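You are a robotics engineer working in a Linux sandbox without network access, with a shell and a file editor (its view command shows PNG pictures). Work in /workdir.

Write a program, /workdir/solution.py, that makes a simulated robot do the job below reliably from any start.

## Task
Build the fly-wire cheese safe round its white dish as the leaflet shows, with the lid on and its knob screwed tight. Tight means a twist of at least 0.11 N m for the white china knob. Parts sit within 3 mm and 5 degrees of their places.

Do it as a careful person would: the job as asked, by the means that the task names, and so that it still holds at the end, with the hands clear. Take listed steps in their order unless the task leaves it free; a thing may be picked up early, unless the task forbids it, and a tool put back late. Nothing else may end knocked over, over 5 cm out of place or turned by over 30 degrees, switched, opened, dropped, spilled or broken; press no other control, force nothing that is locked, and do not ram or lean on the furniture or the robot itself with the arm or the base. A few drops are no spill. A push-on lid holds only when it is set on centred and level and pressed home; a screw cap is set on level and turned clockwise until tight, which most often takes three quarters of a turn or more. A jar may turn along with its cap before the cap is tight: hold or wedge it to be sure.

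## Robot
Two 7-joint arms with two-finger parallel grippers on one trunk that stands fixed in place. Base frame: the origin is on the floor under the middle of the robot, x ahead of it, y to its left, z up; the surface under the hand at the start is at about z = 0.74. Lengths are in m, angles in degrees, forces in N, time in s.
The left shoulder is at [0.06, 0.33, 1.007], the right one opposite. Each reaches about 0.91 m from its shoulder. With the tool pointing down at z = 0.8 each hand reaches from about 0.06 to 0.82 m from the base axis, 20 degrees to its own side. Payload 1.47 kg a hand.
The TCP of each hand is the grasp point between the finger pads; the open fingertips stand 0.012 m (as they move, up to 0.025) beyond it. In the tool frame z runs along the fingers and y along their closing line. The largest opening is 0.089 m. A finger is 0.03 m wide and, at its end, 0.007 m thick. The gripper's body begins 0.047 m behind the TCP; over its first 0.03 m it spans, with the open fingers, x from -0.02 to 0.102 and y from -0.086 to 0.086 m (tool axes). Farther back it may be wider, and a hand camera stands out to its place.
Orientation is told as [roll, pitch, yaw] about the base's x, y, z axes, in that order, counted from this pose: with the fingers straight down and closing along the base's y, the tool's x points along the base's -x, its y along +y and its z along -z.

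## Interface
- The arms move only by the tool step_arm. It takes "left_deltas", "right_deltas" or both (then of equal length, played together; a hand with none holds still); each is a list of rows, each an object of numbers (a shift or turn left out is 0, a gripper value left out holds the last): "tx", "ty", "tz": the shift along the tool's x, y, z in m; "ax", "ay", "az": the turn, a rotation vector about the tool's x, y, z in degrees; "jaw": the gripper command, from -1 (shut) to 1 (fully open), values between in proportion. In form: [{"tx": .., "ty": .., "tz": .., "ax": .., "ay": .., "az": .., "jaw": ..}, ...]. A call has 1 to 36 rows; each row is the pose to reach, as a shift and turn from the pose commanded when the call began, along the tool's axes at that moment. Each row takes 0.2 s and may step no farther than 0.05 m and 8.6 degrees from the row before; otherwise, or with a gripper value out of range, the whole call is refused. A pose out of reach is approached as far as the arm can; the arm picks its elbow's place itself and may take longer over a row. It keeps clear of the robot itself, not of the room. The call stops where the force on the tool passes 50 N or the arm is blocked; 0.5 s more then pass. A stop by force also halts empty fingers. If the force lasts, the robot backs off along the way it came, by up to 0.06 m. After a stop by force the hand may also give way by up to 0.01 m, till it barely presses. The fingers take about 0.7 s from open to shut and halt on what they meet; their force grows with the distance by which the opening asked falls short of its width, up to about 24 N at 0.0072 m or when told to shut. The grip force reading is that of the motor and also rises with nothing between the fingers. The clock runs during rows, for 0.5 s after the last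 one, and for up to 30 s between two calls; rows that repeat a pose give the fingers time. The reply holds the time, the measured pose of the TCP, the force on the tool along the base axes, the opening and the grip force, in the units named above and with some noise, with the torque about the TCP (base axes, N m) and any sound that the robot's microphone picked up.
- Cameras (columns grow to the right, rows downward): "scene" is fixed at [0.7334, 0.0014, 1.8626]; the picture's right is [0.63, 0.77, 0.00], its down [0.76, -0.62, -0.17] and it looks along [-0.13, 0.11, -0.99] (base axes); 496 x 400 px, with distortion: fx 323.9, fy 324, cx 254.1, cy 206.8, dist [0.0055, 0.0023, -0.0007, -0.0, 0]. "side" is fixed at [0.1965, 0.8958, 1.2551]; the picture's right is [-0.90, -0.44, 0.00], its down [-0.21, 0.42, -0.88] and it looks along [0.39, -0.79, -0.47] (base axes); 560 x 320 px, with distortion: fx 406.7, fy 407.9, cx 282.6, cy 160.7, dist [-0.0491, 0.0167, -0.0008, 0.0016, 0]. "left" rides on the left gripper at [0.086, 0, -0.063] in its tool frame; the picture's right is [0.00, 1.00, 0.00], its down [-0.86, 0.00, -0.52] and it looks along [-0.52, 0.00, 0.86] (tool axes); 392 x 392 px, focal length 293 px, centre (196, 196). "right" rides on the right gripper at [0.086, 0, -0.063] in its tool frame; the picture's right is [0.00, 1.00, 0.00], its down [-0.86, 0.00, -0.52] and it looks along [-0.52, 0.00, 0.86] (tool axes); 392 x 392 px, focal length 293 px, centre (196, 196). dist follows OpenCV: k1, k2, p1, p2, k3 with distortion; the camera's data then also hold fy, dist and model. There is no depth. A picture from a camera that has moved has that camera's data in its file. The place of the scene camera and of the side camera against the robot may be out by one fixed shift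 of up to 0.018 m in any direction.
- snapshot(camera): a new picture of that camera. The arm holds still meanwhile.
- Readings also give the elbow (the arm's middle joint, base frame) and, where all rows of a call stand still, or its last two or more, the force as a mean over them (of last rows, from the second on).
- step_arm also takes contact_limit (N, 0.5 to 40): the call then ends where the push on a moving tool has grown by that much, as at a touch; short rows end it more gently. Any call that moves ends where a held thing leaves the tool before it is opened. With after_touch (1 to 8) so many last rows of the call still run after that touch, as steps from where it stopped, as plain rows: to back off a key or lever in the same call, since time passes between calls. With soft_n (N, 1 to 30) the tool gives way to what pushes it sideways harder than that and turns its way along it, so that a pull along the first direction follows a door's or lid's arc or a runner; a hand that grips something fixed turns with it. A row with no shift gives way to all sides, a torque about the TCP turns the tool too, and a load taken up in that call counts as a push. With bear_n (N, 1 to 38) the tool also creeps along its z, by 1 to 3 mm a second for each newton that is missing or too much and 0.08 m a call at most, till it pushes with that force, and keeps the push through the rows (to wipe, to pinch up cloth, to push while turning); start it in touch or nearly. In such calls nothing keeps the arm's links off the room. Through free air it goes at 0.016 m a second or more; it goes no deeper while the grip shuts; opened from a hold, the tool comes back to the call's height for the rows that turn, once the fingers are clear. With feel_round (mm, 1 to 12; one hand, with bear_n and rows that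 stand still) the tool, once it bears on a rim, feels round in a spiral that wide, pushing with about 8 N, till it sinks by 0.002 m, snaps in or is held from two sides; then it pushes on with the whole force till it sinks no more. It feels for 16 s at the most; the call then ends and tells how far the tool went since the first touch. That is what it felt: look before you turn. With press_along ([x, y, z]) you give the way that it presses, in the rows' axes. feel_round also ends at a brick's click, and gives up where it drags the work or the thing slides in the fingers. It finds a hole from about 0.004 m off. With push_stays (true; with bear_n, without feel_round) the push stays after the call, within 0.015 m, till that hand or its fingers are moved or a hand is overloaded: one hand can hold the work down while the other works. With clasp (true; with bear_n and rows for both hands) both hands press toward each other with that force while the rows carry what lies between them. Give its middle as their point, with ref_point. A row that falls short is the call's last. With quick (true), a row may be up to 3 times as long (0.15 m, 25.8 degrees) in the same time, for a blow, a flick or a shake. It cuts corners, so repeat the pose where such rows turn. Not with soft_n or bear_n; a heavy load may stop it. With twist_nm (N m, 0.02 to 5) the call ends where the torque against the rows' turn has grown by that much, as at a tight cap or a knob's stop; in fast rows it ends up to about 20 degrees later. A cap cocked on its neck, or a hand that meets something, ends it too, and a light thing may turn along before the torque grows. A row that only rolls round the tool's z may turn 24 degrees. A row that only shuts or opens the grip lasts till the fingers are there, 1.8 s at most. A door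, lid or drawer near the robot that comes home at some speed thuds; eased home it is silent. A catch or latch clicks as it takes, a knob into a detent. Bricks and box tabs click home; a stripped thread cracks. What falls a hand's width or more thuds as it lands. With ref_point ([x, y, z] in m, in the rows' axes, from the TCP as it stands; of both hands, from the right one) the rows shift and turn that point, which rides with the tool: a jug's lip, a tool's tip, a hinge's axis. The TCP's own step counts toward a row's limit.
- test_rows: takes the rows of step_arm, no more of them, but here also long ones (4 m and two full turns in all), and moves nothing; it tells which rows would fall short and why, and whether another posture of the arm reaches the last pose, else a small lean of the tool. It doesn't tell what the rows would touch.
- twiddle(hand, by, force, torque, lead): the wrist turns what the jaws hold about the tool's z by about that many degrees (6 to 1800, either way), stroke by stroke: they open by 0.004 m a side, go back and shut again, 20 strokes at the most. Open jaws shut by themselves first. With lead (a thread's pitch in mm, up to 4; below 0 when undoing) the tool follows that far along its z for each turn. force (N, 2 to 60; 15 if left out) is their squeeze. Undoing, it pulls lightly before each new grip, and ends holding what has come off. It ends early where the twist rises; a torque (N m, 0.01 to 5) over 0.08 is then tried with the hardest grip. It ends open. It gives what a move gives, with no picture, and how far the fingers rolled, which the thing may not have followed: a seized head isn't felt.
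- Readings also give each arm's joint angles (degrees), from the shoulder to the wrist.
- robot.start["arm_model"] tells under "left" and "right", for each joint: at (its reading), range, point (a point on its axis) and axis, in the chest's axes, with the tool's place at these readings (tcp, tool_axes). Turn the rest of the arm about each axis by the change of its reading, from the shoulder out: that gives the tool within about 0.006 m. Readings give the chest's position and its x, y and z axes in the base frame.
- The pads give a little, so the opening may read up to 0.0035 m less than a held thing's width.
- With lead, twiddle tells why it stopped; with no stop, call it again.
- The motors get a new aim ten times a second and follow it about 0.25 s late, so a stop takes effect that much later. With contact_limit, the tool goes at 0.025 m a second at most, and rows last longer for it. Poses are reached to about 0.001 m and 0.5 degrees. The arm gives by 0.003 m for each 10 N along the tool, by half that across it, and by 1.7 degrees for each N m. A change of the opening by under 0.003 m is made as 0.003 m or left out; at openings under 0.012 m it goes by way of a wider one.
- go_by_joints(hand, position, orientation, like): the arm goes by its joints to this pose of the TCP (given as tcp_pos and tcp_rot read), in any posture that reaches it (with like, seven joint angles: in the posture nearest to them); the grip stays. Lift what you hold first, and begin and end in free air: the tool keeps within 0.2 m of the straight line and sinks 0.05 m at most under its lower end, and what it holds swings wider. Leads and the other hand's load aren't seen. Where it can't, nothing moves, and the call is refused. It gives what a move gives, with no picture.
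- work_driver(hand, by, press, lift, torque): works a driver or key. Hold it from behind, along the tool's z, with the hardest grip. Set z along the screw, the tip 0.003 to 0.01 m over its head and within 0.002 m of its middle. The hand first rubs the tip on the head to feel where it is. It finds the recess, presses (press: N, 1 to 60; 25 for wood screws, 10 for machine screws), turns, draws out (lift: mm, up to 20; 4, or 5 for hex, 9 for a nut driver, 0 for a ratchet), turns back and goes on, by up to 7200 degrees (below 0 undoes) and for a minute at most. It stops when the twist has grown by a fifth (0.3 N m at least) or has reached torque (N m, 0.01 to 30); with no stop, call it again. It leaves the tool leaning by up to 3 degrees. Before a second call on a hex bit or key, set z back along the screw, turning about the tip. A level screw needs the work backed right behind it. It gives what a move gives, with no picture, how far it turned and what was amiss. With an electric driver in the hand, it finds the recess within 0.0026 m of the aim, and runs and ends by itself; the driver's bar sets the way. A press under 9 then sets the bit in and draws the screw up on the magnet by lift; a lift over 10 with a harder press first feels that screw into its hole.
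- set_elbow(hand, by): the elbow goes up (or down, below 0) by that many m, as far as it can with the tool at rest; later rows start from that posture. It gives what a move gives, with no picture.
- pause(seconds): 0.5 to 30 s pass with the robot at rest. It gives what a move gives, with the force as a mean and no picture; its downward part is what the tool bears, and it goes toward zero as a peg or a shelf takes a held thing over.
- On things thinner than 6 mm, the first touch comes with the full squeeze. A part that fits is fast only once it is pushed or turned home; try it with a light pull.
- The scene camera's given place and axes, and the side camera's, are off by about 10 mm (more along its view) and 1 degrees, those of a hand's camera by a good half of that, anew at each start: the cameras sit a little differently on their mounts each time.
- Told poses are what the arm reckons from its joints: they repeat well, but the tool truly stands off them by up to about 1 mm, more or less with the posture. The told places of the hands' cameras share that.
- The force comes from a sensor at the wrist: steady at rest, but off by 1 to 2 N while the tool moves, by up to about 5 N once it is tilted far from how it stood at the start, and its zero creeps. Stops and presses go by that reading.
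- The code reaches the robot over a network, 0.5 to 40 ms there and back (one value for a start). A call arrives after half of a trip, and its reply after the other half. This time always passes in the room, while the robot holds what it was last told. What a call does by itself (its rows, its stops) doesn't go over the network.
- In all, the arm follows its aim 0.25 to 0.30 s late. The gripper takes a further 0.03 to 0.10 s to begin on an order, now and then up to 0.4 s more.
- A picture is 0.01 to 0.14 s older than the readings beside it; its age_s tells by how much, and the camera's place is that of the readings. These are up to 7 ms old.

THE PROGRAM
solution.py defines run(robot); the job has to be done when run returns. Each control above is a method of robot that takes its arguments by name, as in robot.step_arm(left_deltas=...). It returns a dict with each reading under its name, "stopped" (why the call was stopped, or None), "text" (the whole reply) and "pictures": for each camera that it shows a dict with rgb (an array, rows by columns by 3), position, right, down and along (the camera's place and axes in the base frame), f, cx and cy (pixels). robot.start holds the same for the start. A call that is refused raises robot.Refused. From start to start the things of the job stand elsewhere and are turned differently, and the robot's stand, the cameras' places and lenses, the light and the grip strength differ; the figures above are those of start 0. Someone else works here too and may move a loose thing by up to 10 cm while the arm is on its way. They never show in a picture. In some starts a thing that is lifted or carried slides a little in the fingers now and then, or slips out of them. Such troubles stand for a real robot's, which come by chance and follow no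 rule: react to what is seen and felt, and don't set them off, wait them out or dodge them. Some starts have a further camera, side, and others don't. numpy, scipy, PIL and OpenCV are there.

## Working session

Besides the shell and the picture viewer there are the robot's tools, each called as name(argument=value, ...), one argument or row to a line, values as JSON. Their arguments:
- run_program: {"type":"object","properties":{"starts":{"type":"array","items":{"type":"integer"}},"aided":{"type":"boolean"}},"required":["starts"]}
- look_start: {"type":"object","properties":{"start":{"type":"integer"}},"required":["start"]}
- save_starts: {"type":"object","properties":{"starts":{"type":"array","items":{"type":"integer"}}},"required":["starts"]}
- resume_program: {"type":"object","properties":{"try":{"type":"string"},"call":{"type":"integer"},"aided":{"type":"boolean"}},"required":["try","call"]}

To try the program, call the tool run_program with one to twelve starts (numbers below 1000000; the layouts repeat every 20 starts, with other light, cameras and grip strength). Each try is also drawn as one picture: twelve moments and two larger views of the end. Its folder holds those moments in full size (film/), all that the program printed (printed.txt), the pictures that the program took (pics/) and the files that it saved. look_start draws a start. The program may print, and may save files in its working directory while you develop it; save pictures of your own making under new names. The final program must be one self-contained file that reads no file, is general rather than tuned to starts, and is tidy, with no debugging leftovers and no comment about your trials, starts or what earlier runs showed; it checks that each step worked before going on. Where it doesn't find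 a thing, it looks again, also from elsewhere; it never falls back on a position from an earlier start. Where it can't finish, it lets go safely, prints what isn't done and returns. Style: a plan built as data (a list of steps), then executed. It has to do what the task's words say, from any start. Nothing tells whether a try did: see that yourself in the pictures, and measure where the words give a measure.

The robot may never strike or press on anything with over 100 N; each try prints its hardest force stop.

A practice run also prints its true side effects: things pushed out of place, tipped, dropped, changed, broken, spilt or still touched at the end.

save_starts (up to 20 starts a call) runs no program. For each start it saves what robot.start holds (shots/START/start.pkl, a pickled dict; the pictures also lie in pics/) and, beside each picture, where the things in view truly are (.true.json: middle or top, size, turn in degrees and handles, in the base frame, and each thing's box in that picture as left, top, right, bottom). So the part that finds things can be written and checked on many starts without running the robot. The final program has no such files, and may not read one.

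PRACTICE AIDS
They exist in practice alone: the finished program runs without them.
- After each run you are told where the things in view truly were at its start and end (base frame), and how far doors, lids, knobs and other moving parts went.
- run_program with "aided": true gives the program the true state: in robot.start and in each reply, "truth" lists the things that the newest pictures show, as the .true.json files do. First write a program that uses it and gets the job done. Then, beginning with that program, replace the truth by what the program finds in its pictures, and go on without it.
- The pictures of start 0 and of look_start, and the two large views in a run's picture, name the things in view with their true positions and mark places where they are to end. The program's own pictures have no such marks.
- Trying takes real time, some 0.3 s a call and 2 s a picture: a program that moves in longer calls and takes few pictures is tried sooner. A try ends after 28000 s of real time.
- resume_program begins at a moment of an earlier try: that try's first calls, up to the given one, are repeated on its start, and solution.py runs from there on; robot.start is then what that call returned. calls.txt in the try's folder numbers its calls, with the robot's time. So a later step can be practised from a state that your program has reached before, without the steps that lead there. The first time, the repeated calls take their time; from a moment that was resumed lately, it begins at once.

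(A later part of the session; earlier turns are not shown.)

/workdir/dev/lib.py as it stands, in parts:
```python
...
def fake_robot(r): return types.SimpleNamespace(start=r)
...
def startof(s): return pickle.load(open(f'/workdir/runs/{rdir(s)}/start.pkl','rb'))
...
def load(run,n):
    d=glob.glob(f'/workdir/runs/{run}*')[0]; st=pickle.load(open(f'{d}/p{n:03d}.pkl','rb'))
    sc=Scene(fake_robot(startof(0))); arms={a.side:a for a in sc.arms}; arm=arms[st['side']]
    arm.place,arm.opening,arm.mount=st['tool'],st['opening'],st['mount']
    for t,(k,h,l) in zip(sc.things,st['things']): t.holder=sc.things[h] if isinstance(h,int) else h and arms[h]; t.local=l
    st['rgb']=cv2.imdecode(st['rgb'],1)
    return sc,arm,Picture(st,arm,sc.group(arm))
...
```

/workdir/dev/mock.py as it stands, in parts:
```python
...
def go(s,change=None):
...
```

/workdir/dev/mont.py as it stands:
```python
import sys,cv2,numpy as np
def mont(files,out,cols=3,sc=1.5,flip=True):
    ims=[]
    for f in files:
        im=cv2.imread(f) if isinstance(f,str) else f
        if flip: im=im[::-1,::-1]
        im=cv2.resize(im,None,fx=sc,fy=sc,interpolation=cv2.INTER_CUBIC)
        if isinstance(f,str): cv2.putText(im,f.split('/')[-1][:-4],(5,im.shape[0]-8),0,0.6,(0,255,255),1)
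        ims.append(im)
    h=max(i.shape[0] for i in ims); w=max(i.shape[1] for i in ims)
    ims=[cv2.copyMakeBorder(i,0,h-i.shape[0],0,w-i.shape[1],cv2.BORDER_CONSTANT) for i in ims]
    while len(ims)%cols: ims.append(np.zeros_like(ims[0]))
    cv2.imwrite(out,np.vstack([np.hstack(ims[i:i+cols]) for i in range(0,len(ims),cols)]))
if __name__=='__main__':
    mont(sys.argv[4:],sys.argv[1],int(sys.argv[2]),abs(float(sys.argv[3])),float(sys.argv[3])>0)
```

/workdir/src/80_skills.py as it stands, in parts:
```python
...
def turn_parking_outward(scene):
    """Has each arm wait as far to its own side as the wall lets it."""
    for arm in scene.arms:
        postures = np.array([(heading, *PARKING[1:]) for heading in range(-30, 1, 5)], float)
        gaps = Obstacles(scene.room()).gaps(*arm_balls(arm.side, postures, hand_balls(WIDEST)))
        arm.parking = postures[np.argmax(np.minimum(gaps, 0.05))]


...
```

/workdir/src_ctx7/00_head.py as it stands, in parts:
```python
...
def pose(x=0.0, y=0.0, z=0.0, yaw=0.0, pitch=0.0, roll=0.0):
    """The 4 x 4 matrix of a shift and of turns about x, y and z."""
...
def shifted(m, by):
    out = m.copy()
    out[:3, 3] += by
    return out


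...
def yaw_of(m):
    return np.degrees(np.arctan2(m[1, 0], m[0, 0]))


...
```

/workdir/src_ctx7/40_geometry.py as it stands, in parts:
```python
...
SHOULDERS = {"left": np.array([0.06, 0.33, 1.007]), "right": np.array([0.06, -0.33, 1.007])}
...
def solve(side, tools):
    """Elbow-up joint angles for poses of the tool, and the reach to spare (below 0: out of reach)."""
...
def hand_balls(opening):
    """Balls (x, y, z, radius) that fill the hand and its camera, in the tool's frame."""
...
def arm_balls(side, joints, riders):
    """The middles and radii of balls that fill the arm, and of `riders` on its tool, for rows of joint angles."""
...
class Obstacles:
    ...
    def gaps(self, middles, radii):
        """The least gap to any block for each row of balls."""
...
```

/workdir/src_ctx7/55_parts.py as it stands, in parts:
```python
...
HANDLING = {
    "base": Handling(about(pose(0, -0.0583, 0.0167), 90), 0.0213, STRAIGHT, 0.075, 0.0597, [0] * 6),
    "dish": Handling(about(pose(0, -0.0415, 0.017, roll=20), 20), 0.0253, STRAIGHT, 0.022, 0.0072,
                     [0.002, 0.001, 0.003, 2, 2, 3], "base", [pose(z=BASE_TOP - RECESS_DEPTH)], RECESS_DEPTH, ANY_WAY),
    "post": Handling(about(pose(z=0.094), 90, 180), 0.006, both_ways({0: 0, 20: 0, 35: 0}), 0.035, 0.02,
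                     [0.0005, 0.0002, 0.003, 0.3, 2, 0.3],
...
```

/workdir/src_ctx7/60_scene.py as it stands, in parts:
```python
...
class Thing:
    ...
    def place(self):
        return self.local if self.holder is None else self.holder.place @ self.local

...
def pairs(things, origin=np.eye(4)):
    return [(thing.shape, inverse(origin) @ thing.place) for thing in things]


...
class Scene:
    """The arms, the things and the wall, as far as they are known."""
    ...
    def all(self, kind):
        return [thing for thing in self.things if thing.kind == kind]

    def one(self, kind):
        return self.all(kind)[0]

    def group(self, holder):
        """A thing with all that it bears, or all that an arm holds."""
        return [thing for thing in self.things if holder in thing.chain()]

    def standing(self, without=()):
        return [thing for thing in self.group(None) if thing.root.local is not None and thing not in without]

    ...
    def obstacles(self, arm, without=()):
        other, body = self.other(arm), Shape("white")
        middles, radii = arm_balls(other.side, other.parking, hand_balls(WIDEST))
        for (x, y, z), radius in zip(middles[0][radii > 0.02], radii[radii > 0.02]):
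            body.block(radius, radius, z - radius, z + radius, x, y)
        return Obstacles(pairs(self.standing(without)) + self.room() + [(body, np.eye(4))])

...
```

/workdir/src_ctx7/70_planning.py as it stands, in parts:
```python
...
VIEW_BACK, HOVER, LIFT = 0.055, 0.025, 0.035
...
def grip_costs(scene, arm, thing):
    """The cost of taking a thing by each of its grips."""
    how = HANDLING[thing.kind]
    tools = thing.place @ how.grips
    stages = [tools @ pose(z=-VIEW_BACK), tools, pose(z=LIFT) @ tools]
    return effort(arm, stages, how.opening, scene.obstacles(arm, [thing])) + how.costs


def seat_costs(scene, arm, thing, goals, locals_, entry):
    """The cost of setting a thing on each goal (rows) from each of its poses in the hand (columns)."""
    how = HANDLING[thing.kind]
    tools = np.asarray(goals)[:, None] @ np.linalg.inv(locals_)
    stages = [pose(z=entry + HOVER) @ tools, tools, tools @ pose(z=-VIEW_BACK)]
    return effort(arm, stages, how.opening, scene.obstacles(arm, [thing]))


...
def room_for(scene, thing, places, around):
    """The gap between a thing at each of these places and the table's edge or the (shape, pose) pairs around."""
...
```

```bash
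cd /workdir; cat src/90_plan.py; cat dev/mock.py; cat dev/dbg.py; cat dev/sum.sh
```

```text
# ----------------------------------------------------------------------------------------- steps

STROKE, THREAD, TIGHT = 260, 0.001, 0.18


def bring_base_near(scene):
    """Slides the empty base to where its seats are easy to reach, if that is worth it."""
    base, movable = scene.one("base"), [scene.one(kind) for kind in ("frame", "lid", "knob", "dish")]
    places, costs, in_the_way = slides(scene, base, np.arange(-9, 10) * 0.02, (0, -15, 15, -30, 30), movable)
    for i in np.argsort(costs + ease_of_building(scene, places))[:10]:
        if np.allclose(places[i], base.place):
            return
        if np.isfinite(shove_grip(scene, base, places[i])[0]):
            for thing in in_the_way[i]:
                set_aside(scene, thing, [(base.shape, place) for place in between(base.place, places[i], (0.5, 1))])
            return shove(scene, base, places[i])


def bring_panels_near(scene):
    """Draws the panel rack a little nearer if its farthest panel is hard to reach."""
    rack, how = scene.one("panel_rack"), HANDLING["panel"]
    panels = nearest_first([panel for panel in scene.all("panel") if panel.holder is rack])
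    if not panels or min(grip_costs(scene, arm, panels[-1]).min() for arm in scene.arms) < 2.5:
        return
    places, costs, _ = slides(scene, rack, np.arange(-8, 9) * 0.005, (0, -8, 8, -15, 15, -22, 22))
    tools = (places @ panels[-1].local)[:, None] @ how.grips
    reach = [effort(arm, [tools @ pose(z=-VIEW_BACK), pose(z=LIFT) @ tools]) for arm in scene.arms]
    costs += 3 * np.min(reach + how.costs, (0, 2))
    costs[~np.less([apart(place, scene.homes[rack]) for place in places], (0.043, 23)).all(1)] = np.inf
    if np.isfinite(costs.min()) and not np.allclose(places[costs.argmin()], rack.place):
        shove(scene, panels[0], places[costs.argmin()])


def nearest_first(things):
    return sorted(things, key=lambda thing: min(np.linalg.norm(at - thing.place[:3, 3]) for at in SHOULDERS.values()))


def set_aside(scene, thing, reserved=(), serves=lambda: True):
    """Moves a part to a free spot on the table that `serves`."""
    start = thing.local
    for spot in free_spots(scene, thing, start, reserved):
        thing.local = spot
        good, thing.local = serves(), start
        goals = np.array([spot @ pose(yaw=yaw) for yaw in QUARTERS])
        if good and np.isfinite(choose(scene, thing, goals)[0]):
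            pick_up(scene, thing, lambda: goals)
            return set_down(scene, thing, [spot])
    raise Trouble(f"no free spot was found for the {thing.kind}")


def fetch(scene, thing, goals, upright):
    """Picks a thing up for its goals; if no grip serves at both ends, it is first set down nearer."""
    def serves():
        return np.isfinite(choose(scene, thing, goals(), upright)[0])

    if thing.holder is None and not serves():
        set_aside(scene, thing, serves=serves)
    pick_up(scene, thing, goals, upright)


def fit_part(scene, kind):
    """Puts the next part of a kind into the farthest of its free seats."""
    how = HANDLING[kind]
    holder = scene.one(how.holder)
    loose = nearest_first([thing for thing in scene.all(kind) if thing.seat is None])
    thing = next((thing for thing in loose if thing.holder is not thing.rack), loose[0])
    shoulder = min(SHOULDERS.values(), key=lambda shoulder: np.linalg.norm(shoulder - thing.place[:3, 3]))
    seat = max(free_seats(scene, kind), key=lambda i: np.linalg.norm((holder.place @ how.seats[i])[:3, 3] - shoulder))
    fetch(scene, thing, lambda: holder.place @ how.seats[seat] @ how.turns, upright=kind == "knob")
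    arm = thing.holder
    insert(scene, thing, holder, how.seats[seat] @ how.turns, how.entry)
    check_seated(scene, arm, thing)
    thing.seat = seat


def screw_knob(scene):
    """Turns the knob down its stud, stroke by stroke, and then tight."""
    knob, how = scene.one("knob"), HANDLING["knob"]

    def wound_back():
        costs = [np.median(grip_costs(scene, arm, knob)[how.upright]) for arm in scene.arms]
        arm, grip = scene.arms[np.argmin(costs)], how.grips[how.upright][0]
        wrist = SENSES[arm.side][6] * solve(arm.side, knob.place @ grip)[0][0, 6]
        return min(costs), arm, grip @ pose(yaw=-STROKE / 2 - wrist)

    arm, grip = take(scene, knob, wound_back)
    arm.roll(90, 15, bear_n=3, twist_nm=0.1)
    tight = False
    for _ in range(14):
        free = arm.roll(STROKE / 2 - arm.wrist, 10, 0.0007, twist_nm=0.06)
        sunk = (arm.wrist + STROKE / 2) / 360 * THREAD
        knob.local = shifted(knob.local, -min(sunk, knob.local[2, 3] - BOSS_TOP) * UP)
        tight = not free and tighten(arm)
        if tight:
            break
        arm.jaws(0.042)
        arm.roll(-STROKE / 2 - arm.wrist, 22)
        arm.slide(knob.place @ grip)
        arm.jaws(0)
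    let_go(arm, knob, knob.holder, knob.place)
    if not tight:
        raise Trouble("the knob has not come tight")
    check_seated(scene, arm, knob)


def tighten(arm):
    """Turns on in small steps; tells whether the twist has come to that of a tight knob."""
    twists = [0.0]
    while arm.wrist < 160 and len(twists) < 25 and min(twists[-2:]) < TIGHT:
        arm.play([{"az": 1.0}] + [{"az": 2.0}] * 3, arm.aim @ pose(yaw=2))
        twists.append(arm.torque[2])
    return min(twists[-2:]) >= TIGHT


def clear_hands(scene):
    for arm in scene.arms:
        park(scene, arm)


def empty_hands(scene):
    """Puts back what the hands hold; where that fails, it first looks over the table."""
    for thing in filter(None, [held(scene, arm) for arm in scene.arms]):
        try:
            put_back(scene, thing)
        except Trouble:
            survey(scene)
            if isinstance(thing.holder, Arm):
                put_back(scene, thing)


def let_go_safely(scene):
    """Puts back what the hands hold, or else sets it on the table, and takes them clear."""
    try:
        empty_hands(scene)
    except Trouble:
        for thing in filter(None, [held(scene, arm) for arm in scene.arms]):
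            set_down(scene, thing, free_spots(scene, thing, thing.place))
    clear_hands(scene)


PLAN = [
    ("find the parts", survey),
    ("bring the panels within reach", bring_panels_near),
    ("set the base within reach", bring_base_near),
    ("put the dish into the recess", fit_part, "dish"),
    *[(f"stand post {number} in the base", fit_part, "post") for number in range(1, 5)],
    ("see that the panels are still within reach", bring_panels_near),
    *[(f"slide panel {number} into the grooves", fit_part, "panel") for number in range(1, 5)],
    ("set the top frame on the pegs", fit_part, "frame"),
    ("put the lid on", fit_part, "lid"),
    ("set the knob on its stud", fit_part, "knob"),
    ("screw the knob tight", screw_knob),
    ("take the hands clear", clear_hands),
]


def carry_out(robot, scene, title, action, *arguments, attempts=4):
    """Does a step; after a trouble it empties the hands, looks round and tries again. Tells if it is done."""
    for attempt in range(attempts):
        try:
            if attempt and action is not survey:
                empty_hands(scene)
                survey(scene)
            action(scene, *arguments)
            return True
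        except (Trouble, robot.Refused) as trouble:
            print(f"{title}: {trouble}")
    return False


def run(robot):
    scene = Scene(robot)
    for number, step in enumerate(PLAN):
        if not carry_out(robot, scene, *step):
            carry_out(robot, scene, "let go safely", let_go_safely, attempts=2)
            print("Not done: " + "; ".join(title for title, *_ in PLAN[number:]))
            return
    print("The cheese safe is built and its knob is tight.")
"""Kinematic mock: the planner on the surveyed layouts, with perfect sight."""
from lib import *
import lib
SC=pickle.load(open('scenes.pkl','rb'))
class Refused(Exception): pass
def setq(a,q): a.joints=np.array(q,float); a.place=a.aim=link_frames(a.side,a.joints)[-1][0]
def play(a,rows,goal,**o):
    if 'jaw' in rows[0]:
        w=(rows[0]['jaw']+1)/2*WIDEST; a.opening=w if w>0 else CUR['width']; return True
    if len(rows)>1 and set(rows[0])=={'az','tz'}:
        a.joints=a.joints+np.eye(7)[6]*SENSES[a.side][6]*rows[-1]['az']; a.place=a.aim=goal; CUR['turn']+=rows[-1]['az']>200; return CUR['turn']<9 or bool(a.joints.__setitem__(6,0))
    a.torque=np.array([0,0,.3])
    q,sp=solve(a.side,goal)
    if sp[0]<0: LOG.append(f'UNREACH{sp[0]:.3f}')
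    if np.abs(q[0]-a.joints).max()>60 and CUR['turn']==0: LOG.append('JUMP')
    a.joints=q[0]; a.place=a.aim=goal; return True
def swing(a,q):
    sc=CUR['scene']; g=sc.obstacles(a).gaps(*arm_balls(a.side,np.linspace(a.joints,q,30),sc.riders(a)))
    if g.min()<0.004: LOG.append(f'<gap {g.min()*1e3:.0f} at {g.argmin()} {a.place[:3,3].round(2)}->{link_frames(a.side,q)[-1][0,:3,3].round(2)}>')
    CUR['gap']=min(CUR['gap'],g.min()); CUR['n']+=1; setq(a,q)
Arm.play=play; Arm.swing=swing
Scene.look=lambda *a:None; lib.line_up=lambda *a,**k:None; lib.observe=lambda *a:None; lib.measure_in_hand=lambda *a,**k:None; lib.check_seated=lambda *a:None; lib.survey=lambda *a:None
def grooves(pic,post):
    T=min(CUR['T']['post'],key=lambda p:np.linalg.norm((p-post.place)[:2,3])); k=round((yaw_of(T)-yaw_of(post.place))/90); post.local=post.local@pose(yaw=90*k)
lib.find_grooves=grooves
_take=lib.take
def take(scene,thing,chooser):
    CUR['width']=HANDLING[thing.kind].width; last=[]
    def ch(): last[:]=chooser(); return last
    arm,grip=_take(scene,thing,ch); t=180-lean_of(grip)
    LOG.append(f"{thing.kind[:2]}{arm.side[0].upper()}{last[0]:.1f}"+(f"/{t:.0f}" if t>1 and thing.kind!='dish' else '')); return arm,grip
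lib.take=take
_sh=lib.shove
def shove(scene,h,place):
    d=(place-h.root.place)[:2,3]*100; LOG.append(f"[{d[0]:.0f},{d[1]:.0f},{(yaw_of(place)-yaw_of(h.root.place)+180)%360-180:.0f}]"); _sh(scene,h,place)
lib.shove=shove
def lower(arm,thing,goal,entry):
    arm.slide(shifted(arm.aim,(goal[2,3]-thing.place[2,3])*UP)); return 0
lib.lower=lower
LOG=[];CUR={}
def go(s,change=None):
    r=fake_robot(startof(s)); r.Refused=Refused; sc=Scene(r); LOG.clear(); CUR.update(scene=sc,gap=1,n=0,T=truth(s),turn=0); t0=time.time()
    for k,p in SC[s]['places'].items(): sc.one(k).local=p; sc.homes[sc.one(k)]=p
    sc.table,sc.wall=SC[s]['table'],SC[s]['wall']; turn_parking_outward(sc)
    for a in sc.arms: setq(a,a.parking)
    if change: change(sc)
    for title,action,*args in PLAN[1:]:
        try: action(sc,*args)
        except Trouble as e: LOG.append(f'FAIL {title}: {e}'); break
    print(s,f"park{sc.arms[1].parking[0]:.0f}",*LOG,f"gap {CUR['gap']*1e3:.0f} n{CUR['n']} {time.time()-t0:.0f}s",flush=True); return sc
if __name__=='__main__':
    for s in map(int,sys.argv[1:]) if sys.argv[1:] else range(20): go(s)
import pickle, time
np.set_printoptions(precision=1, suppress=True, linewidth=200)
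DBG = dict(n=0, t=0, truth={}, log=open('log.txt', 'w', buffering=1))
def say(*a): print(f"{DBG['t']:.0f}", *a, file=DBG['log'])
def p6(m): return np.r_[m[:3, 3] * 1e3, Rotation.from_matrix(m[:3, :3]).as_rotvec(degrees=True)]
_read = Arm.read
def read(self, r):
    _read(self, r); DBG['t'] = r['time']; self.reply = r
    snd = [l for l in r.get('text', '').split('\n') if 'sound' in l or 'heard' in l]
    if self.stopped or snd: say('   stop', self.side[0], str(self.stopped)[:70], self.place[:3, 3] * 1e3, 'F', self.force, *snd)
Arm.read = read
_look = Scene.look
def look(self, arm):
    p = _look(self, arm); DBG['n'] += 1; p.n = DBG['n']
    st = dict(rgb=p.rgb, f=p.focal, cx=p.centre[0] + .5, cy=p.centre[1] + .5, side=arm.side, tool=p.tool, opening=arm.opening, mount=arm.mount,
              things=[(t.kind, self.things.index(t.holder) if isinstance(t.holder, Thing) else t.holder and t.holder.side, t.local) for t in self.things])
    st['rgb'] = cv2.imencode('.png', p.rgb)[1]; pickle.dump(st, open(f"p{p.n:03d}.pkl", 'wb')); return p
Scene.look = look
_measure = Scene.measure
def measure(self, pictures, thing, doubt, pivot=None, search=True, by=None):
    f = _measure(self, pictures, thing, doubt, pivot, search, by); d = np.asarray(doubt, float); x = np.zeros(6); x[d > 0] = f.x
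    if thing.kind != 'leaflet': say(f"   p{pictures[0].n} {thing.kind}{'@hand' if isinstance(thing.holder, Arm) else '/' + by[0].kind if by else ''} {f.support:.2f}/{f.count}", (x * [1e3, 1e3, 1e3, 1, 1, 1])[d > 0],
        *([' '.join(f'{s:.1f}' for s, n in f.shares if n > 5)] if len(pictures) == 1 and len(f.shares) > 1 else []))
    return f
Scene.measure = measure
def traced(name, after=lambda r, *a: ''):
    fn = globals()[name]
    def w(*a, **k):
        try: r = fn(*a, **k)
        except Exception as e: say(' ', name, 'RAISED', repr(e)[:200]); raise
        say(' ', name, after(r, *a)); return r
    globals()[name] = w
traced('take', lambda r, sc, t, c: f"{t.kind} {r[0].side} tilt {180 - lean_of(r[1]):.0f} w={r[0].opening * 1e3:.1f} at {t.place[:2, 3] * 1e3} q={r[0].joints.round()}")
traced('lower', lambda r, arm, t, goal, e: f"above {r * 1e3:.1f} err {p6(inverse(goal) @ t.place)} F {arm.force}")
traced('shove', lambda r, sc, h, place: f"{h.root.kind} miss {p6(inverse(place) @ h.root.place)}")
traced('tighten', lambda r, arm: f"{r} wrist {arm.wrist:.0f} T {arm.torque * 100}")
traced("insert"); traced('check_seated'); traced('survey')
_roll = Arm.roll
def roll(self, *a, **k):
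    r = _roll(self, *a, **k); say('   roll', round(a[0]), r, f'wrist {self.wrist:.0f} z {self.place[2, 3] * 1e3:.1f} w {self.opening * 1e3:.1f}', 'F', self.force, 'T', self.torque * 100); return r
Arm.roll = roll
_init = Scene.__init__
def init(self, robot): _init(self, robot); DBG['scene'] = self
Scene.__init__ = init
_bear = Arm.bear
def bear(self, *a, **k):
    _bear(self, *a, **k); say('   bear', a, k, self.place[:3, 3] * 1e3, self.force)
Arm.bear = bear
def announce(title, action):
    def w(*a): say('==', title); return action(*a)
    return globals()['survey'] if action.__name__ == 'survey' else w
PLAN = [(t, announce(t, a), *r) for t, a, *r in PLAN]
#!/bin/bash
for d in "$@"; do echo -n "${d##*start}: "; grep -E "^[0-9]+ ==|lower |RAISED|bear" $d/log.txt | sed -E 's/ err.*//; s/^[0-9]+ +//; s/lower above //; s/bear.*/B/; s/.*RAISED.*/!/; s/== (slide|stand|put|set|the|see|bring|screw|take|find)? ?(the )?(..).*/|\3/' | tr '\n' ' ' | sed -E 's/\|pa \|pa/|/; s/\|th //; s/\|ba //; s/\|ha//'; echo; done
```

```bash
cd /workdir/dev; (python3 mock.py 0 1 2 3 4 5 6 7 8 9 > /tmp/m1.txt 2>&1 &  python3 mock.py 10 11 12 13 14 15 16 17 18 19 > /tmp/m2.txt 2>&1; wait); cat /tmp/m1.txt /tmp/m2.txt; cd ..; cat runs/024_start91/printed.txt; grep -E "==|take|shove" runs/024_start91/log.txt | cut -c1-170
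```

```text
0 park-5 diL1.9 poL0.1 poL0.0 poL0.0 poL0.0 paL1.5 paL0.6 paL0.6 paL0.6/15 frR1.7 liR0.8/20 knR0.5 knL0.0 gap 6 n56 18s
1 park-10 [-8,-2,0] baL0.0 diL1.9 poL2.0/20 poL0.0 poL0.0 poL0.0 paR1.1/15 paL1.0/15 paL0.6 paL0.1 frR1.7 liR0.6/20 knR0.5 knL0.0 gap 6 n56 15s
2 park-20 diL1.9 poR0.0 poR0.0 poL0.0 poL0.0 paL0.6 paL0.6 paL0.5 paL0.0 frL1.6 liR0.0 knR1.0 knL0.0 gap 6 n56 14s
3 park-20 [-4,2,0] paL0.6 [2,0,15] baL0.0 diL1.9 poL2.0/20 poL0.0 poL0.0 poL0.0 paL0.6 paL0.6 paL0.6 paL0.4/15 frR1.6 liR0.0 knR0.6 knL0.0 gap 6 n57 20s
4 park-30 diL1.9 poR0.4 poR0.0 poL0.3 poR0.0 paR0.6 paL0.6 paL0.6 paL0.0 frR2.2 liR0.0 knR0.5 knL0.0 gap 6 n54 16s
5 park-20 [-4,1,22] paL0.6 diL1.9 poL0.3 poL0.0 poL0.0 poL0.0 paL0.6 paL0.6 paL0.5 paL0.4/15 frR1.6 liR0.6/20 knR2.4/20 knR0.5 knL0.0 gap 6 n58 18s
6 park-20 diL1.9 poL2.0/20 poL0.0 poL0.0 poL0.0 paL1.2/15 paL1.0/15 paL0.6 paL0.0 frR1.7 liR0.2 knR0.5 knL0.0 gap 6 n53 15s
7 park-20 [-6,2,0] baR0.0 diL2.0 poR0.0 poL2.3/20 poL0.0 poL0.0 paL4.1/30 paL1.2/15 paL0.6 paL0.2 frR1.6 liR0.6/20 knR0.5 knR0.0 gap 6 n59 14s
8 park-30 [2,0,-15] baL0.0 diL1.9 poL0.7/20 poL0.0 poL0.0 poL0.0 paL1.1/15 paL1.0/15 paL0.9 paL0.4/15 frR1.6 liR0.0 knR3.9/20 knR0.5 knL0.0 gap 6 n63 15s
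9 park-30 [-4,1,0] paL0.6 [-10,2,0] baR0.0 diL1.9 poR1.0 poL0.0 poL0.0 poL0.0 paL1.0/15 paL1.0/15 paL0.6 paL0.0 frR1.6 liR0.0 knR0.5 knR0.0 gap 6 n58 19s
10 park-20 [-1,1,8] paL0.6 diL1.9 poL2.0/20 poL0.0 poL0.0 poL0.0 paL1.0/15 paL1.0/15 paL0.6 paL0.5/15 frR1.7 liR0.0 knR2.6/20 knR0.5 knL0.0 gap 6 n58 19s
11 park-10 [-3,3,-22] paL0.6 diL1.9 poL2.5/20 poL0.9 poL0.0 poL0.0 paL4.0/30 paL1.2/15 paL0.8 paL2.3/15 frL1.6 liR0.6/20 knL2.1 knR0.4 gap 6 n57 18s
12 park-30 frR3.0 [-16,2,0] baR0.0 diL1.9 poR0.0 poL0.0 poL0.0 poL0.0 paL1.0/15 paL1.0/15 paL0.6 paL0.4/15 frR1.7 liR0.1 knR0.5 knL0.0 gap 6 n62 21s
13 park-20 [-4,1,15] paL0.6 [-12,-2,0] baL0.0 diL1.9 poL2.0/20 poL0.0 poL0.0 poL0.0 paL1.2/15 paL1.0/15 paL1.3/15 paL0.4/15 frR1.6 liR0.0 knR0.7 knL0.0 gap 6 n60 20s
14 park-5 [-3,-1,8] paL0.6 diL1.9 poL2.2/20 poL0.0 poL0.0 poL0.0 paL1.0/15 paL0.7 paL0.6 paL0.4/15 frL1.6 liR0.1 knR0.5 knL0.0 gap 6 n54 18s
15 park-5 [-2,-1,22] paL0.6 [-14,-2,0] baL0.0 diL1.9 poL2.0/20 poL0.0 poL0.0 poL0.0 paL0.7 paL0.6 paL0.8 paL0.4/15 frL1.6 liR0.0 knR0.5 knL0.0 gap 6 n55 17s
16 park-20 [-2,1,8] paL0.7 diL1.9 poL2.7/20 poL0.8 poL0.0 poL0.0 paR1.0/15 paL1.1/15 paL0.6 paL0.4/15 frR1.6 liR0.6/20 knR0.6 knR0.0 gap 6 n57 18s
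17 park-30 [-18,0,0] baR0.1 diL1.9 poR0.7 poL0.0 poR0.0 poL0.0 paL1.0/15 paL1.0/15 paL0.6 paL0.6/15 frR1.6 liR0.7/20 knR0.5 knL0.0 gap 6 n57 15s
18 park-10 [-4,1,8] paL0.6 [-8,-2,0] baL0.0 diL1.9 poL2.0/20 poL0.0 poL0.0 poL0.0 paL1.0/15 paL1.0/15 paL0.6 <gap 4 at 28 [0.69 0.25 0.88]->[0.58 0.04 0.99]> paL0.0 frR1.6 liR0.6/20 knR2.4/20 knR0.8 knL0.0 gap 4 n59 19s
19 park-5 diL1.9 poL0.3 poL0.3 poL0.2 poR0.0 paL0.6 paL0.6 paL0.6 paL1.1 frL1.6 liL0.0 knR2.4/20 knR0.5 knL0.0 gap 5 n55 15s
slide panel 4 into the grooves: no grip was found for the panel
slide panel 4 into the grooves: no grip was found for the panel
slide panel 4 into the grooves: no grip was found for the panel
slide panel 4 into the grooves: no grip was found for the panel
Not done: slide panel 4 into the grooves; set the top frame on the pegs; put the lid on; set the knob on its stud; screw the knob tight; take the hands clear
35 == bring the panels within reach
59   take panel left tilt 0 w=5.5 at [681.9 221.9] q=[  9.  38.   2.  83.  -2.  59. -95.]
66   shove panel_rack miss [ 0.1 -1.7  0.   0.   0.   0.8]
66 == set the base within reach
66 == put the dish into the recess
80   take dish left tilt 20 w=7.2 at [755.7 438.7] q=[-18.  59.  -1.  60.  23.  63. -10.]
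100 == stand post 1 in the base
111   take post left tilt 20 w=19.9 at [532.3 346.1] q=[ -2.  23.  -1. 102.   1.  74.   0.]
149 == stand post 2 in the base
169   take post left tilt 0 w=19.9 at [534.7 292. ] q=[ -3.   9.   8. 124.  -2.  46. -82.]
192 == stand post 3 in the base
205   take post left tilt 0 w=19.9 at [537.8 238.1] q=[  7.  11.   4. 122.  -1.  47. -76.]
226 == stand post 4 in the base
243   take post left tilt 0 w=19.9 at [540.9 184.4] q=[ 17.  14.  -1. 118.   0.  48.  20.]
261 == see that the panels are still within reach
261 == slide panel 1 into the grooves
277   take panel left tilt 30 w=6.0 at [664.1 268.1] q=[ 17.  25.  -0. 108. -43.  43. -80.]
318 == slide panel 2 into the grooves
331   take panel left tilt 15 w=5.5 at [700.8 240.1] q=[  13.   35.    1.   90.  -18.   50. -103.]
357 == slide panel 3 into the grooves
370   take panel left tilt 0 w=5.5 at [738.3 212.9] q=[  10.   52.    2.   60.   -1.   68. -117.]
394 == slide panel 4 into the grooves
394   take RAISED Trouble('no grip was found for the panel')
423 == slide panel 4 into the grooves
423   take RAISED Trouble('no grip was found for the panel')
458 == slide panel 4 into the grooves
458   take RAISED Trouble('no grip was found for the panel')
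494 == slide panel 4 into the grooves
494   take RAISED Trouble('no grip was found for the panel')
```

```bash
cd /workdir; ls runs/024_start91 | grep -v pkl; cat dev/lib.py
```

```text
calls.txt
film
film.png
log.txt
pics
printed.txt
solution.py
import glob,pickle,json,sys,time,types
for _f in sorted(glob.glob('/workdir/src/*.py')): exec(compile(open(_f).read(),_f,'exec'))
from mont import mont
np.set_printoptions(precision=4,suppress=True,linewidth=170)
def fake_robot(r): return types.SimpleNamespace(start=r)
def oldpic(f,arm):
    r=pickle.load(open('/workdir/runs/'+f+'.pkl','rb')); arm.read(r['last'])
    return Picture(r['pictures'][arm.side],arm)
def draw(fit,S=3,crop=True,gamma=0.75,size=620):
    ims={}
    for pic,px,n,_ in fit.lines():
        if id(pic) not in ims: ims[id(pic)]=[cv2.resize((255*(pic.rgb[:,:,::-1]/255.)**gamma).astype(np.uint8),None,fx=S,fy=S,interpolation=cv2.INTER_CUBIC),[]]
        im,al=ims[id(pic)]; al+=list(px)
        for p in px: cv2.circle(im,tuple(int(v) for v in np.round((p+.5)*S-.5)),1,(0,0,255),-1)
    out=[]
    for im,al in ims.values():
        if crop and al:
            lo=np.maximum((np.min(al,0)-12)*S,0).astype(int); hi=((np.max(al,0)+12)*S).astype(int); im=im[lo[1]:hi[1],lo[0]:hi[0]]
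        f=min(1,size/max(im.shape)); out.append(cv2.resize(im,None,fx=f,fy=f,interpolation=cv2.INTER_AREA))
    return out
def sheet(ims,out='/workdir/pics/a.png',cols=4,H=480):
    rows=[]
    for i in range(0,len(ims),cols):
        r=np.zeros((H,cols*H,3),np.uint8)
        for j,im in enumerate(ims[i:i+cols]):
            s=H/max(im.shape[:2]); im=cv2.resize(im,None,fx=s,fy=s,interpolation=cv2.INTER_AREA)[:H,:H]; r[:im.shape[0],j*H:j*H+im.shape[1]]=im
        rows.append(r)
    cv2.imwrite(out,np.vstack(rows))
def rdir(s): return f"{'014' if s<10 else '015'}_start{s}"
def startof(s): return pickle.load(open(f'/workdir/runs/{rdir(s)}/start.pkl','rb'))
def kind_of(n): return ('post_rack' if n=='post rack' else 'panel_rack' if n=='panel rack' else 'post' if 'post' in n else 'panel' if 'panel' in n else 'base' if 'base' in n else 'frame' if 'frame' in n else 'lid' if 'lid' in n else 'dish' if 'dish' in n else 'knob' if 'knob' in n else n)
def truth(s):
    out={}
    for t in startof(s)['truth']: out.setdefault(kind_of(t['name']),[]).append(pose(*t['centre'][:2],TABLE,t.get('yaw',0)))
    return out
def load(run,n):
    d=glob.glob(f'/workdir/runs/{run}*')[0]; st=pickle.load(open(f'{d}/p{n:03d}.pkl','rb'))
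    sc=Scene(fake_robot(startof(0))); arms={a.side:a for a in sc.arms}; arm=arms[st['side']]
    arm.place,arm.opening,arm.mount=st['tool'],st['opening'],st['mount']
    for t,(k,h,l) in zip(sc.things,st['things']): t.holder=sc.things[h] if isinstance(h,int) else h and arms[h]; t.local=l
    st['rgb']=cv2.imdecode(st['rgb'],1)
    return sc,arm,Picture(st,arm,sc.group(arm))
def overlay(sc,pic,things=None,S=3,crop=False,size=900):
    things=things or [t for t in sc.things if t.root.local is not None and t.kind!='leaflet']
    f=Fit.__new__(Fit); f.layout=lambda x:[(pic,pic.camera,*p) for p in pairs(things)]; f.doubt=np.ones(1); f.x=np.zeros(1); f.cover=sc.cover([pic],things)
    return draw(f,S=S,crop=crop,size=size)[0]
```

```bash
cd /workdir; ls runs/024_start91/film; ls runs/024_start91/pics | head -5; ls start0/pics; ls shots | head -30
```

```text
00_0s.png
01_29s.png
02_58s.png
03_82s.png
04_105s.png
05_131s.png
06_163s.png
07_210s.png
08_261s.png
09_326s.png
10_403s.png
11_500s.png
000_left.json
000_left.png
000_right.json
000_right.png
000_scene.json
000_left.json
000_left.png
000_right.json
000_right.png
000_scene.json
000_scene.png
000_side.json
000_side.png
0
1
10
11
12
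13
14
15
16
17
18
19
2
3
4
5
6
7
8
9
```

View /workdir/runs/024_start91/film.png

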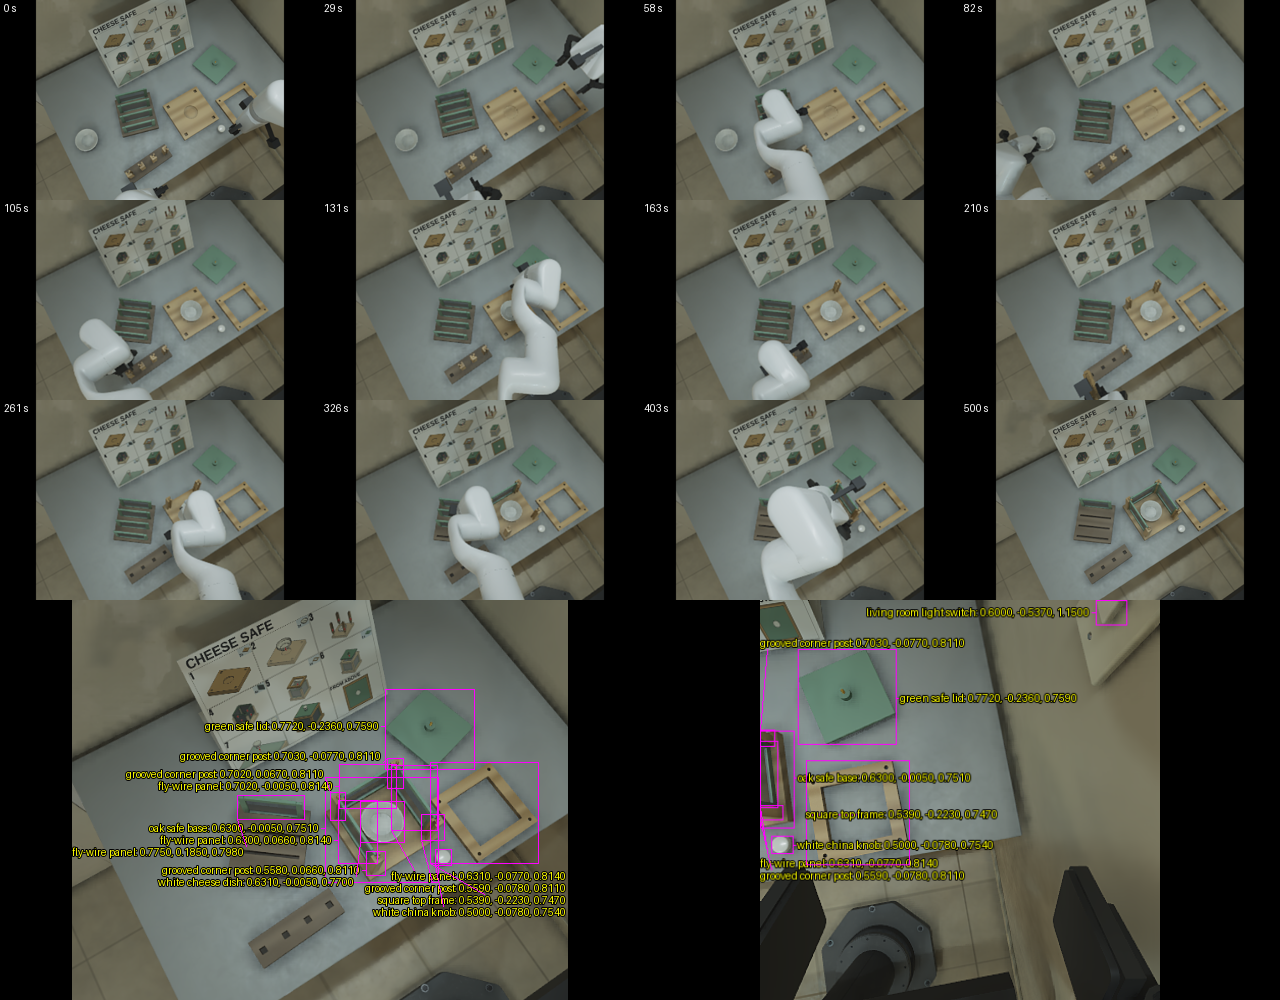

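```bash
cd /workdir/dev; cat > t20.py <<'E'
from lib import *
import os
n=max(int(os.path.basename(f)[1:4]) for f in glob.glob('/workdir/runs/024_start91/p[0-9]*.pkl'))
sc,arm,pic=load('024_start91',n)
SC=pickle.load(open('scenes.pkl','rb')); sc.table,sc.wall=SC[11]['table'],SC[11]['wall']; turn_parking_outward(sc)
p=[t for t in sc.all('panel') if t.holder is t.rack][0]; how=HANDLING['panel']; a=sc.arms[0]
print(p.place[:3,3],yaw_of(p.place))
print('grip',grip_costs(sc,a,p))
tools=p.place@how.grips
for nm,st in (('back',tools@pose(z=-VIEW_BACK)),('at',tools),('lift',pose(z=LIFT)@tools)):
    q,sp=solve('left',st); print(nm,sp, sc.obstacles(a,[p]).gaps(*arm_balls('left',q,hand_balls(how.opening))))
b=sc.one('base')
for i in range(4):
    print(i,(b.place@how.seats[i])[:2,3],seat_costs(sc,a,p,b.place@how.seats[i]@how.turns,np.linalg.inv(how.grips),how.entry))
E
python3 t20.py
```

```text
[0.7745 0.1847 0.746 ] 52.40329031487423
grip [inf inf inf inf inf inf]
back [-0.0164  0.0203  0.0456 -0.0233 -0.0685 -0.117 ] [0.0827 0.0512 0.0295 0.1072 0.0995 0.0873]
at [-0.0068  0.024   0.0448 -0.0138 -0.0523 -0.0941] [ 0.0361  0.0009 -0.022   0.0609  0.0533  0.0489]
lift [-0.0124  0.0191  0.0415 -0.0193 -0.0576 -0.0984] [0.0652 0.0339 0.007  0.0941 0.0848 0.079 ]
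0 [ 0.6314 -0.0773] [[   inf 1.2188 1.465     inf    inf    inf]
 [   inf    inf    inf    inf 1.2188 1.465 ]]
1 [ 0.7029 -0.0048] [[   inf    inf    inf    inf    inf 1.2159]
 [   inf    inf 1.2159    inf    inf    inf]]
2 [0.6304 0.0667] [[1.05    inf   inf 1.663 1.489   inf]
 [1.663 1.489   inf 1.05    inf   inf]]
3 [ 0.5589 -0.0058] [[0.     0.     1.3979 0.     0.3391    inf]
 [0.     0.3391    inf 0.     0.     1.3979]]
```

```bash
cd /workdir/dev; cat > t21.py <<'E'
from lib import *
SC=pickle.load(open('scenes.pkl','rb'))
ks=['base','frame','lid','panel_rack','post_rack','dish','knob','leaflet']
print('   ',*[f'{k:16s}' for k in ks])
for s in range(20):
    P=SC[s]['places']
    print(f'{s:2d}',*[f"{P[k][0,3]*100:4.0f}{P[k][1,3]*100:4.0f}{yaw_of(P[k]):5.0f}   " for k in ks], np.round(np.ravel(SC[s]['table'])*100))
E
python3 t21.py; ls; head -30 t17.py
```

```text
    base             frame            lid              panel_rack       post_rack        dish             knob             leaflet         
 0   57   1  -34      52 -29   -2      82 -23    8      72  26  -68      49  31  -73      66  48   -0      72 -35    0      85  11   -3    [ 39. -48.  98.  58.]
 1   66  -2    1      50 -28   -5      76 -35  -24      66  18  -83      48  23  -77      66  39   -0      73 -19    0      81   5   -9    [ 39. -52.  97.  54.]
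 2   53  -3    1      47 -23    2      67 -34   -7      59  21  -83      37   7   77      46  40   -0      43 -43    0      76   1    0    [ 29. -58.  91.  49.]
 3   50  -6  -12      52 -26   -0      72 -24  -18      71  19   66      45  17  -87      50  39   -0      55 -44    0      87  -9    0    [ 39. -58.  99.  48.]
 4   40 -18  -33      34 -43  -31      63 -46   -1      51   5  -88      31  12   57      61  25   -0      57 -23    0      64 -11   -6    [ 19. -64.  88.  39.]
 5   51  -4   -5      58 -35  -18      73 -10    4      73  19   78      52  21  -69      73  37   -0      78 -31    0      85  -7   -3    [ 39. -58.  98.  48.]
 6   57  -4    1      50 -48    6      49 -27   28      65  19  -58      46  18  -90      48  38   -0      69 -43    0      81   5   -3    [ 34. -58.  97.  48.]
 7   68  -5   -2      53 -42  -18      78 -28  -25      65  17   84      49  10   84      77  37   -0      69 -46    0      84   6    6    [ 39. -58.  99.  48.]
 8   50 -12   12      57 -42   -5      71 -22  -14      70  13  -57      48  10   62      60  33   -0      85 -31    0      84  -4   -3    [ 39. -63.  99.  44.]
 9   67  -9    7      54 -30   -3      74 -31   -5      68  14   84      47  15  -89      73  33   -0      71 -44    0      85 -14   -3    [ 39. -63.  99.  44.]
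10   55  -6   10      48 -33    4      67 -27    1      70  17  -89      53  20  -89      66  33   -0      81 -35    0      83  -6    3    [ 39. -58.  99.  49.]
11   63  -1    0      54 -22    2      77 -24   15      75  20   73      54  26  -87      76  44   -0      50  -8    0      90   0    0    [ 44. -53.  98.  54.]
12   69 -13   -5      48 -18   -3      74 -44  -15      69  14  -71      47  14  -70      67  32   -0      61 -41    0      86   0    0    [ 39. -63.  99.  44.]
13   68  -5   -2      53 -32    6      75 -27   -8      77  20  -70      51  15   79      62  39   -0      74 -49    0      92  -3   -3    [ 44. -58.  99.  49.]
14   59   3   -2      52 -16   -0      57 -35   -4      73  28  -79      54  27  -75      58  48    0      65 -15    0      86  -2    3    [ 39. -48.  98.  58.]
15   73   5   14      55 -20   -3      74 -21   -6      75  28  -82      56  26  -92      76  46   -0      60 -38    0      89   8    0    [ 44. -48.  98.  59.]
16   60  -5   -3      56 -29    5      78 -31   15      70  15  -90      54  16  -87      63  38    0      55 -44    0      89  -8    0    [ 44. -58.  99.  49.]
17   74  -8    5      55 -30    4      80 -39   -9      67  13  -91      49  16  -64      71  31   -0      59 -49    0      87  -6    0    [ 39. -63. 100.  44.]
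18   66  -1    1      59 -27  -11      79 -20    0      71  23  -85      52  20  -80      70  41   -0      57 -47    0      91  -2   -3    [ 44. -53.  99.  54.]
19   47   6   -1      57 -20   -1      69   6  -25      69  27   81      42  28  -78      71  48   -0      75 -10    0      82   4    0    [ 34. -48.  99.  58.]
build.sh
bundle.pkl
c1.py
c2.py
c3.py
c4.py
c5.py
cal3.pkl
dbg.py
ed.py
exp.sh
expA.py
expB.py
expC.py
expD.py
expE.py
expF.py
expG.py
expH.py
expI.py
expS.py
exphead.py
explib.py
fm.pkl
g1.py
g2.py
joint.pkl
lib.py
m1.py
m1.txt
m2.py
m2.txt
m3.py
m3.txt
m4.py
m5.py
m6.py
meas.py
mock.py
mont.py
mount3.pkl
p1.py
p2.py
p3.py
p4.py
p5.py
plotlay.py
pr.sh
q1.py
q2.py
restore.py
scenes.pkl
slips.py
sum.sh
t.py
t10.py
t11.py
t12.py
t13.py
t14.py
t15.py
t16.py
t17.py
t18.py
t19.py
t2.py
t20.py
t21.py
t3.py
t4.py
t5.py
t6.py
t7.py
t8.py
t9.py
t_kin.py
v.py
w.py
z.py
z2.py
from t16 import *
import lib
def green_end(pic,a,b):
    A,B=pic.project(np.array([a,b])); u=unit(B-A); s=np.arange(-14,14,.25); n=u[::-1]*(-1,1)
    c=np.mean([sample(pic.rgb.astype(np.float32),(B+s[:,None]*u+k*n)[None])[0] for k in(-2,-1,0,1,2)],0); g=np.log((c[:,0]+3)/(c[:,1]+3))
    g0=np.median(g[:12]); far=np.flatnonzero(g>g0+0.12)
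    if not len(far): return np.nan
    g1=g[min(far[0]+8,len(g)-1)]; return s[np.argmax(g>(g0+g1)/2)]
def key(pic,th):
    if th.kind=='panel':
        sg=np.sign(th.local[0,0]); a,b=carry(th.place,[[sg*PANEL_HALF,0,.02],[sg*PANEL_HALF,0,.00135]])
    elif th.kind=='lid':
        c=carry(inverse(th.place),pic.camera[:3,3]); i=np.argmax(np.abs(c[:2])); p=np.array([0,0,.0085]); p[i]=np.sign(c[i])*.0747; p[1-i]=np.clip(c[1-i]*.6,-.05,.05)
        if abs(c[i])<.075: p[2]=.0135
        q=p.copy(); q[i]*=.9; a,b=carry(th.place,[q,p])
    else: return 0
    return green_end(pic,a,b)*np.linalg.norm(b-pic.camera[:3,3])/.293
def replay(run,ns,kick=None,upto=3,show=None):
    out=[]; nom=local=held(*load(run,ns[0])[:2]).local
    for n in ns[(run<'021'):upto]:
        sc,arm,pic=load(run,n); th=held(sc,arm)
        th.local=local; P=pose(z=HANDLING[th.kind].depth,pitch=pitch_of(-nom))
        if kick is not None and not out: th.local=P@pose(*kick)@inverse(P)@local
        ok=measure_in_hand(sc,pic,th); local=th.local
        f=sc.measure([pic],th,[1e-5,0,0,0,0,0],search=False); th.local=local
        D=inverse(P)@local@inverse(nom)@P
        out.append((ok,f.support,np.r_[D[:3,3]*1e3,Rotation.from_matrix(D[:3,:3]).as_rotvec(degrees=True)],key(pic,th),local))
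        if show is not None: pic.load={th:th.place}; show.append(overlay(sc,pic,[th],S=2))
    return out
if __name__=='__main__':
```

```bash
cd /workdir/dev; cat > syn.py <<'E'
"""Planner on perturbed layouts: syn.py first last [sigma]"""
from mock import *
import mock
def gap(sc,t):
    others=[o for o in sc.standing(sc.group(t)) if o.holder is None]
    return room_for(sc,t,t.place[None],pairs(others))[0]
def jitter(seed,sig=0.025):
    def change(sc):
        rng=np.random.default_rng(seed)
        for _ in range(2):
          for k in rng.permutation(['base','frame','lid','panel_rack','post_rack','dish','knob']):
            t=sc.one(k); start=t.local; home=sc.homes[t]; g0=gap(sc,t)
            for _ in range(30):
                t.local=shifted(home@pose(yaw=rng.normal()*10),np.r_[rng.normal(size=2)*sig,0])
                r=min(np.linalg.norm(t.local[:2,3]-s[:2]) for s in SHOULDERS.values())
                if gap(sc,t)>min(0.02,g0) and r<{'base':.74,'panel_rack':.73,'frame':.6,'post_rack':.56}.get(k,.78): break
            else: t.local=start
        for t in sc.homes: sc.homes[t]=t.local
        CUR['T']={'post':[p.place@pose(yaw=90*rng.integers(4)) for p in sc.all('post')]}
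    return change
if __name__=='__main__':
    seeds=[int(a) for a in sys.argv[1].split(',')] if ',' in sys.argv[1] else range(int(sys.argv[1]),int(sys.argv[2]))
    for seed in seeds:
        print(seed,end=':'); go(seed%20,jitter(seed))
E
python3 - <<'E'
from syn import *
for s in range(20):
    r=fake_robot(startof(s)); sc=Scene(r)
    for k,p in SC[s]['places'].items(): sc.one(k).local=p
    sc.table=SC[s]['table']
    ks=['base','frame','lid','panel_rack','post_rack','dish','knob']
    print(s,[int(gap(sc,sc.one(k))*1e3) for k in ks],[int(100*min(np.linalg.norm(sc.one(k).local[:2,3]-a[:2]) for a in SHOULDERS.values())) for k in ks])
E
nproc
```

```text
0 [55, 46, 34, 35, 48, 63, 28] [59, 46, 76, 65, 43, 62, 66]
1 [26, 29, 45, 27, 46, 73, 37] [67, 44, 70, 61, 43, 60, 68]
2 [22, 22, 45, 56, 36, 48, 102] [56, 41, 61, 54, 40, 40, 38]
3 [7, 14, 23, 86, 20, 53, 78] [51, 46, 66, 66, 42, 44, 50]
4 [39, 45, 60, 38, 51, 75, 44] [37, 30, 58, 52, 32, 55, 51]
5 [26, 78, 40, 49, 49, 43, 52] [53, 52, 70, 68, 47, 66, 71]
6 [22, 14, 27, 22, 26, 58, 93] [59, 46, 42, 60, 42, 42, 64]
7 [39, 41, 39, 34, 34, 60, 61] [68, 48, 71, 61, 49, 70, 64]
8 [4, 56, 30, 31, 21, 72, 49] [48, 51, 66, 67, 47, 53, 79]
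9 [28, 28, 21, 37, 57, 65, 38] [65, 48, 67, 64, 45, 67, 66]
10 [44, 9, 28, 34, 54, 40, 46] [55, 42, 61, 65, 48, 60, 74]
11 [27, 18, 52, 40, 68, 64, 26] [65, 49, 71, 70, 48, 70, 50]
12 [28, 2, 50, 56, 19, 47, 47] [65, 44, 69, 66, 45, 61, 55]
13 [48, 7, 40, 46, 26, 60, 82] [68, 47, 68, 72, 48, 56, 69]
14 [17, 16, 19, 36, 41, 62, 27] [60, 49, 51, 67, 48, 54, 61]
15 [39, 25, 27, 39, 45, 51, 76] [72, 50, 68, 68, 50, 71, 54]
16 [17, 31, 29, 30, 17, 68, 40] [60, 49, 72, 66, 50, 57, 50]
17 [35, 38, 54, 24, 22, 49, 92] [71, 48, 74, 63, 46, 64, 55]
18 [21, 22, 21, 54, 30, 52, 48] [67, 53, 73, 65, 47, 64, 52]
19 [25, 78, 25, 37, 31, 69, 50] [49, 52, 68, 63, 35, 66, 72]
2
```

```bash
cd /workdir/dev; export OMP_NUM_THREADS=1; (timeout 560 python3 syn.py 0 30 > /tmp/s1.txt 2>&1 &  timeout 560 python3 syn.py 30 60 > /tmp/s2.txt 2>&1; wait); cat /tmp/s1.txt /tmp/s2.txt | wc -l;  cat /tmp/s1.txt /tmp/s2.txt | grep -E "FAIL|UNREACH|JUMP|Error|<gap"
```

```text
60
20:0 park-5 [-3,1,22] paL0.8 diL1.9 poL0.0 poL0.0 poL0.0 poL0.0 paL0.6 paL0.6 <gap 3 at 28 [0.68 0.29 0.88]->[0.6  0.09 0.99]> paL0.6 paL0.4/15 frL1.6 liR1.0/20 knR0.5 knL0.0 gap 3 n61 19s
31:11 park-10 [-3,3,-22] paL0.5 diL1.9 poL3.1/20 poL0.6/20 poL0.0 poL0.0 paL4.0/30 paL1.1/15 paL1.2 FAIL slide panel 4 into the grooves: no grip was found for the panel gap 6 n38 16s
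38:18 park-10 [-4,-1,22] paL0.6 diL1.9 poL2.8/20 poL2.4/20 poL0.0 poL0.0 paL4.3/30 paL1.2/15 paL0.6 <gap 4 at 28 [0.72 0.25 0.88]->[0.64 0.06 0.99]> paL0.4/15 frR1.6 liR0.8/20 knR1.2 knR0.5 gap 4 n53 16s
40:0 park-5 [-4,0,0] baL0.0 diL1.9 poL0.0 poL0.0 poL0.0 poL0.0 paL1.4 paL0.6 <gap 3 at 28 [0.7  0.26 0.88]->[0.6  0.05 0.99]> paL0.6 paL0.4/15 frL1.6 liR1.3/20 knR0.5 knL0.0 gap 3 n54 13s
```

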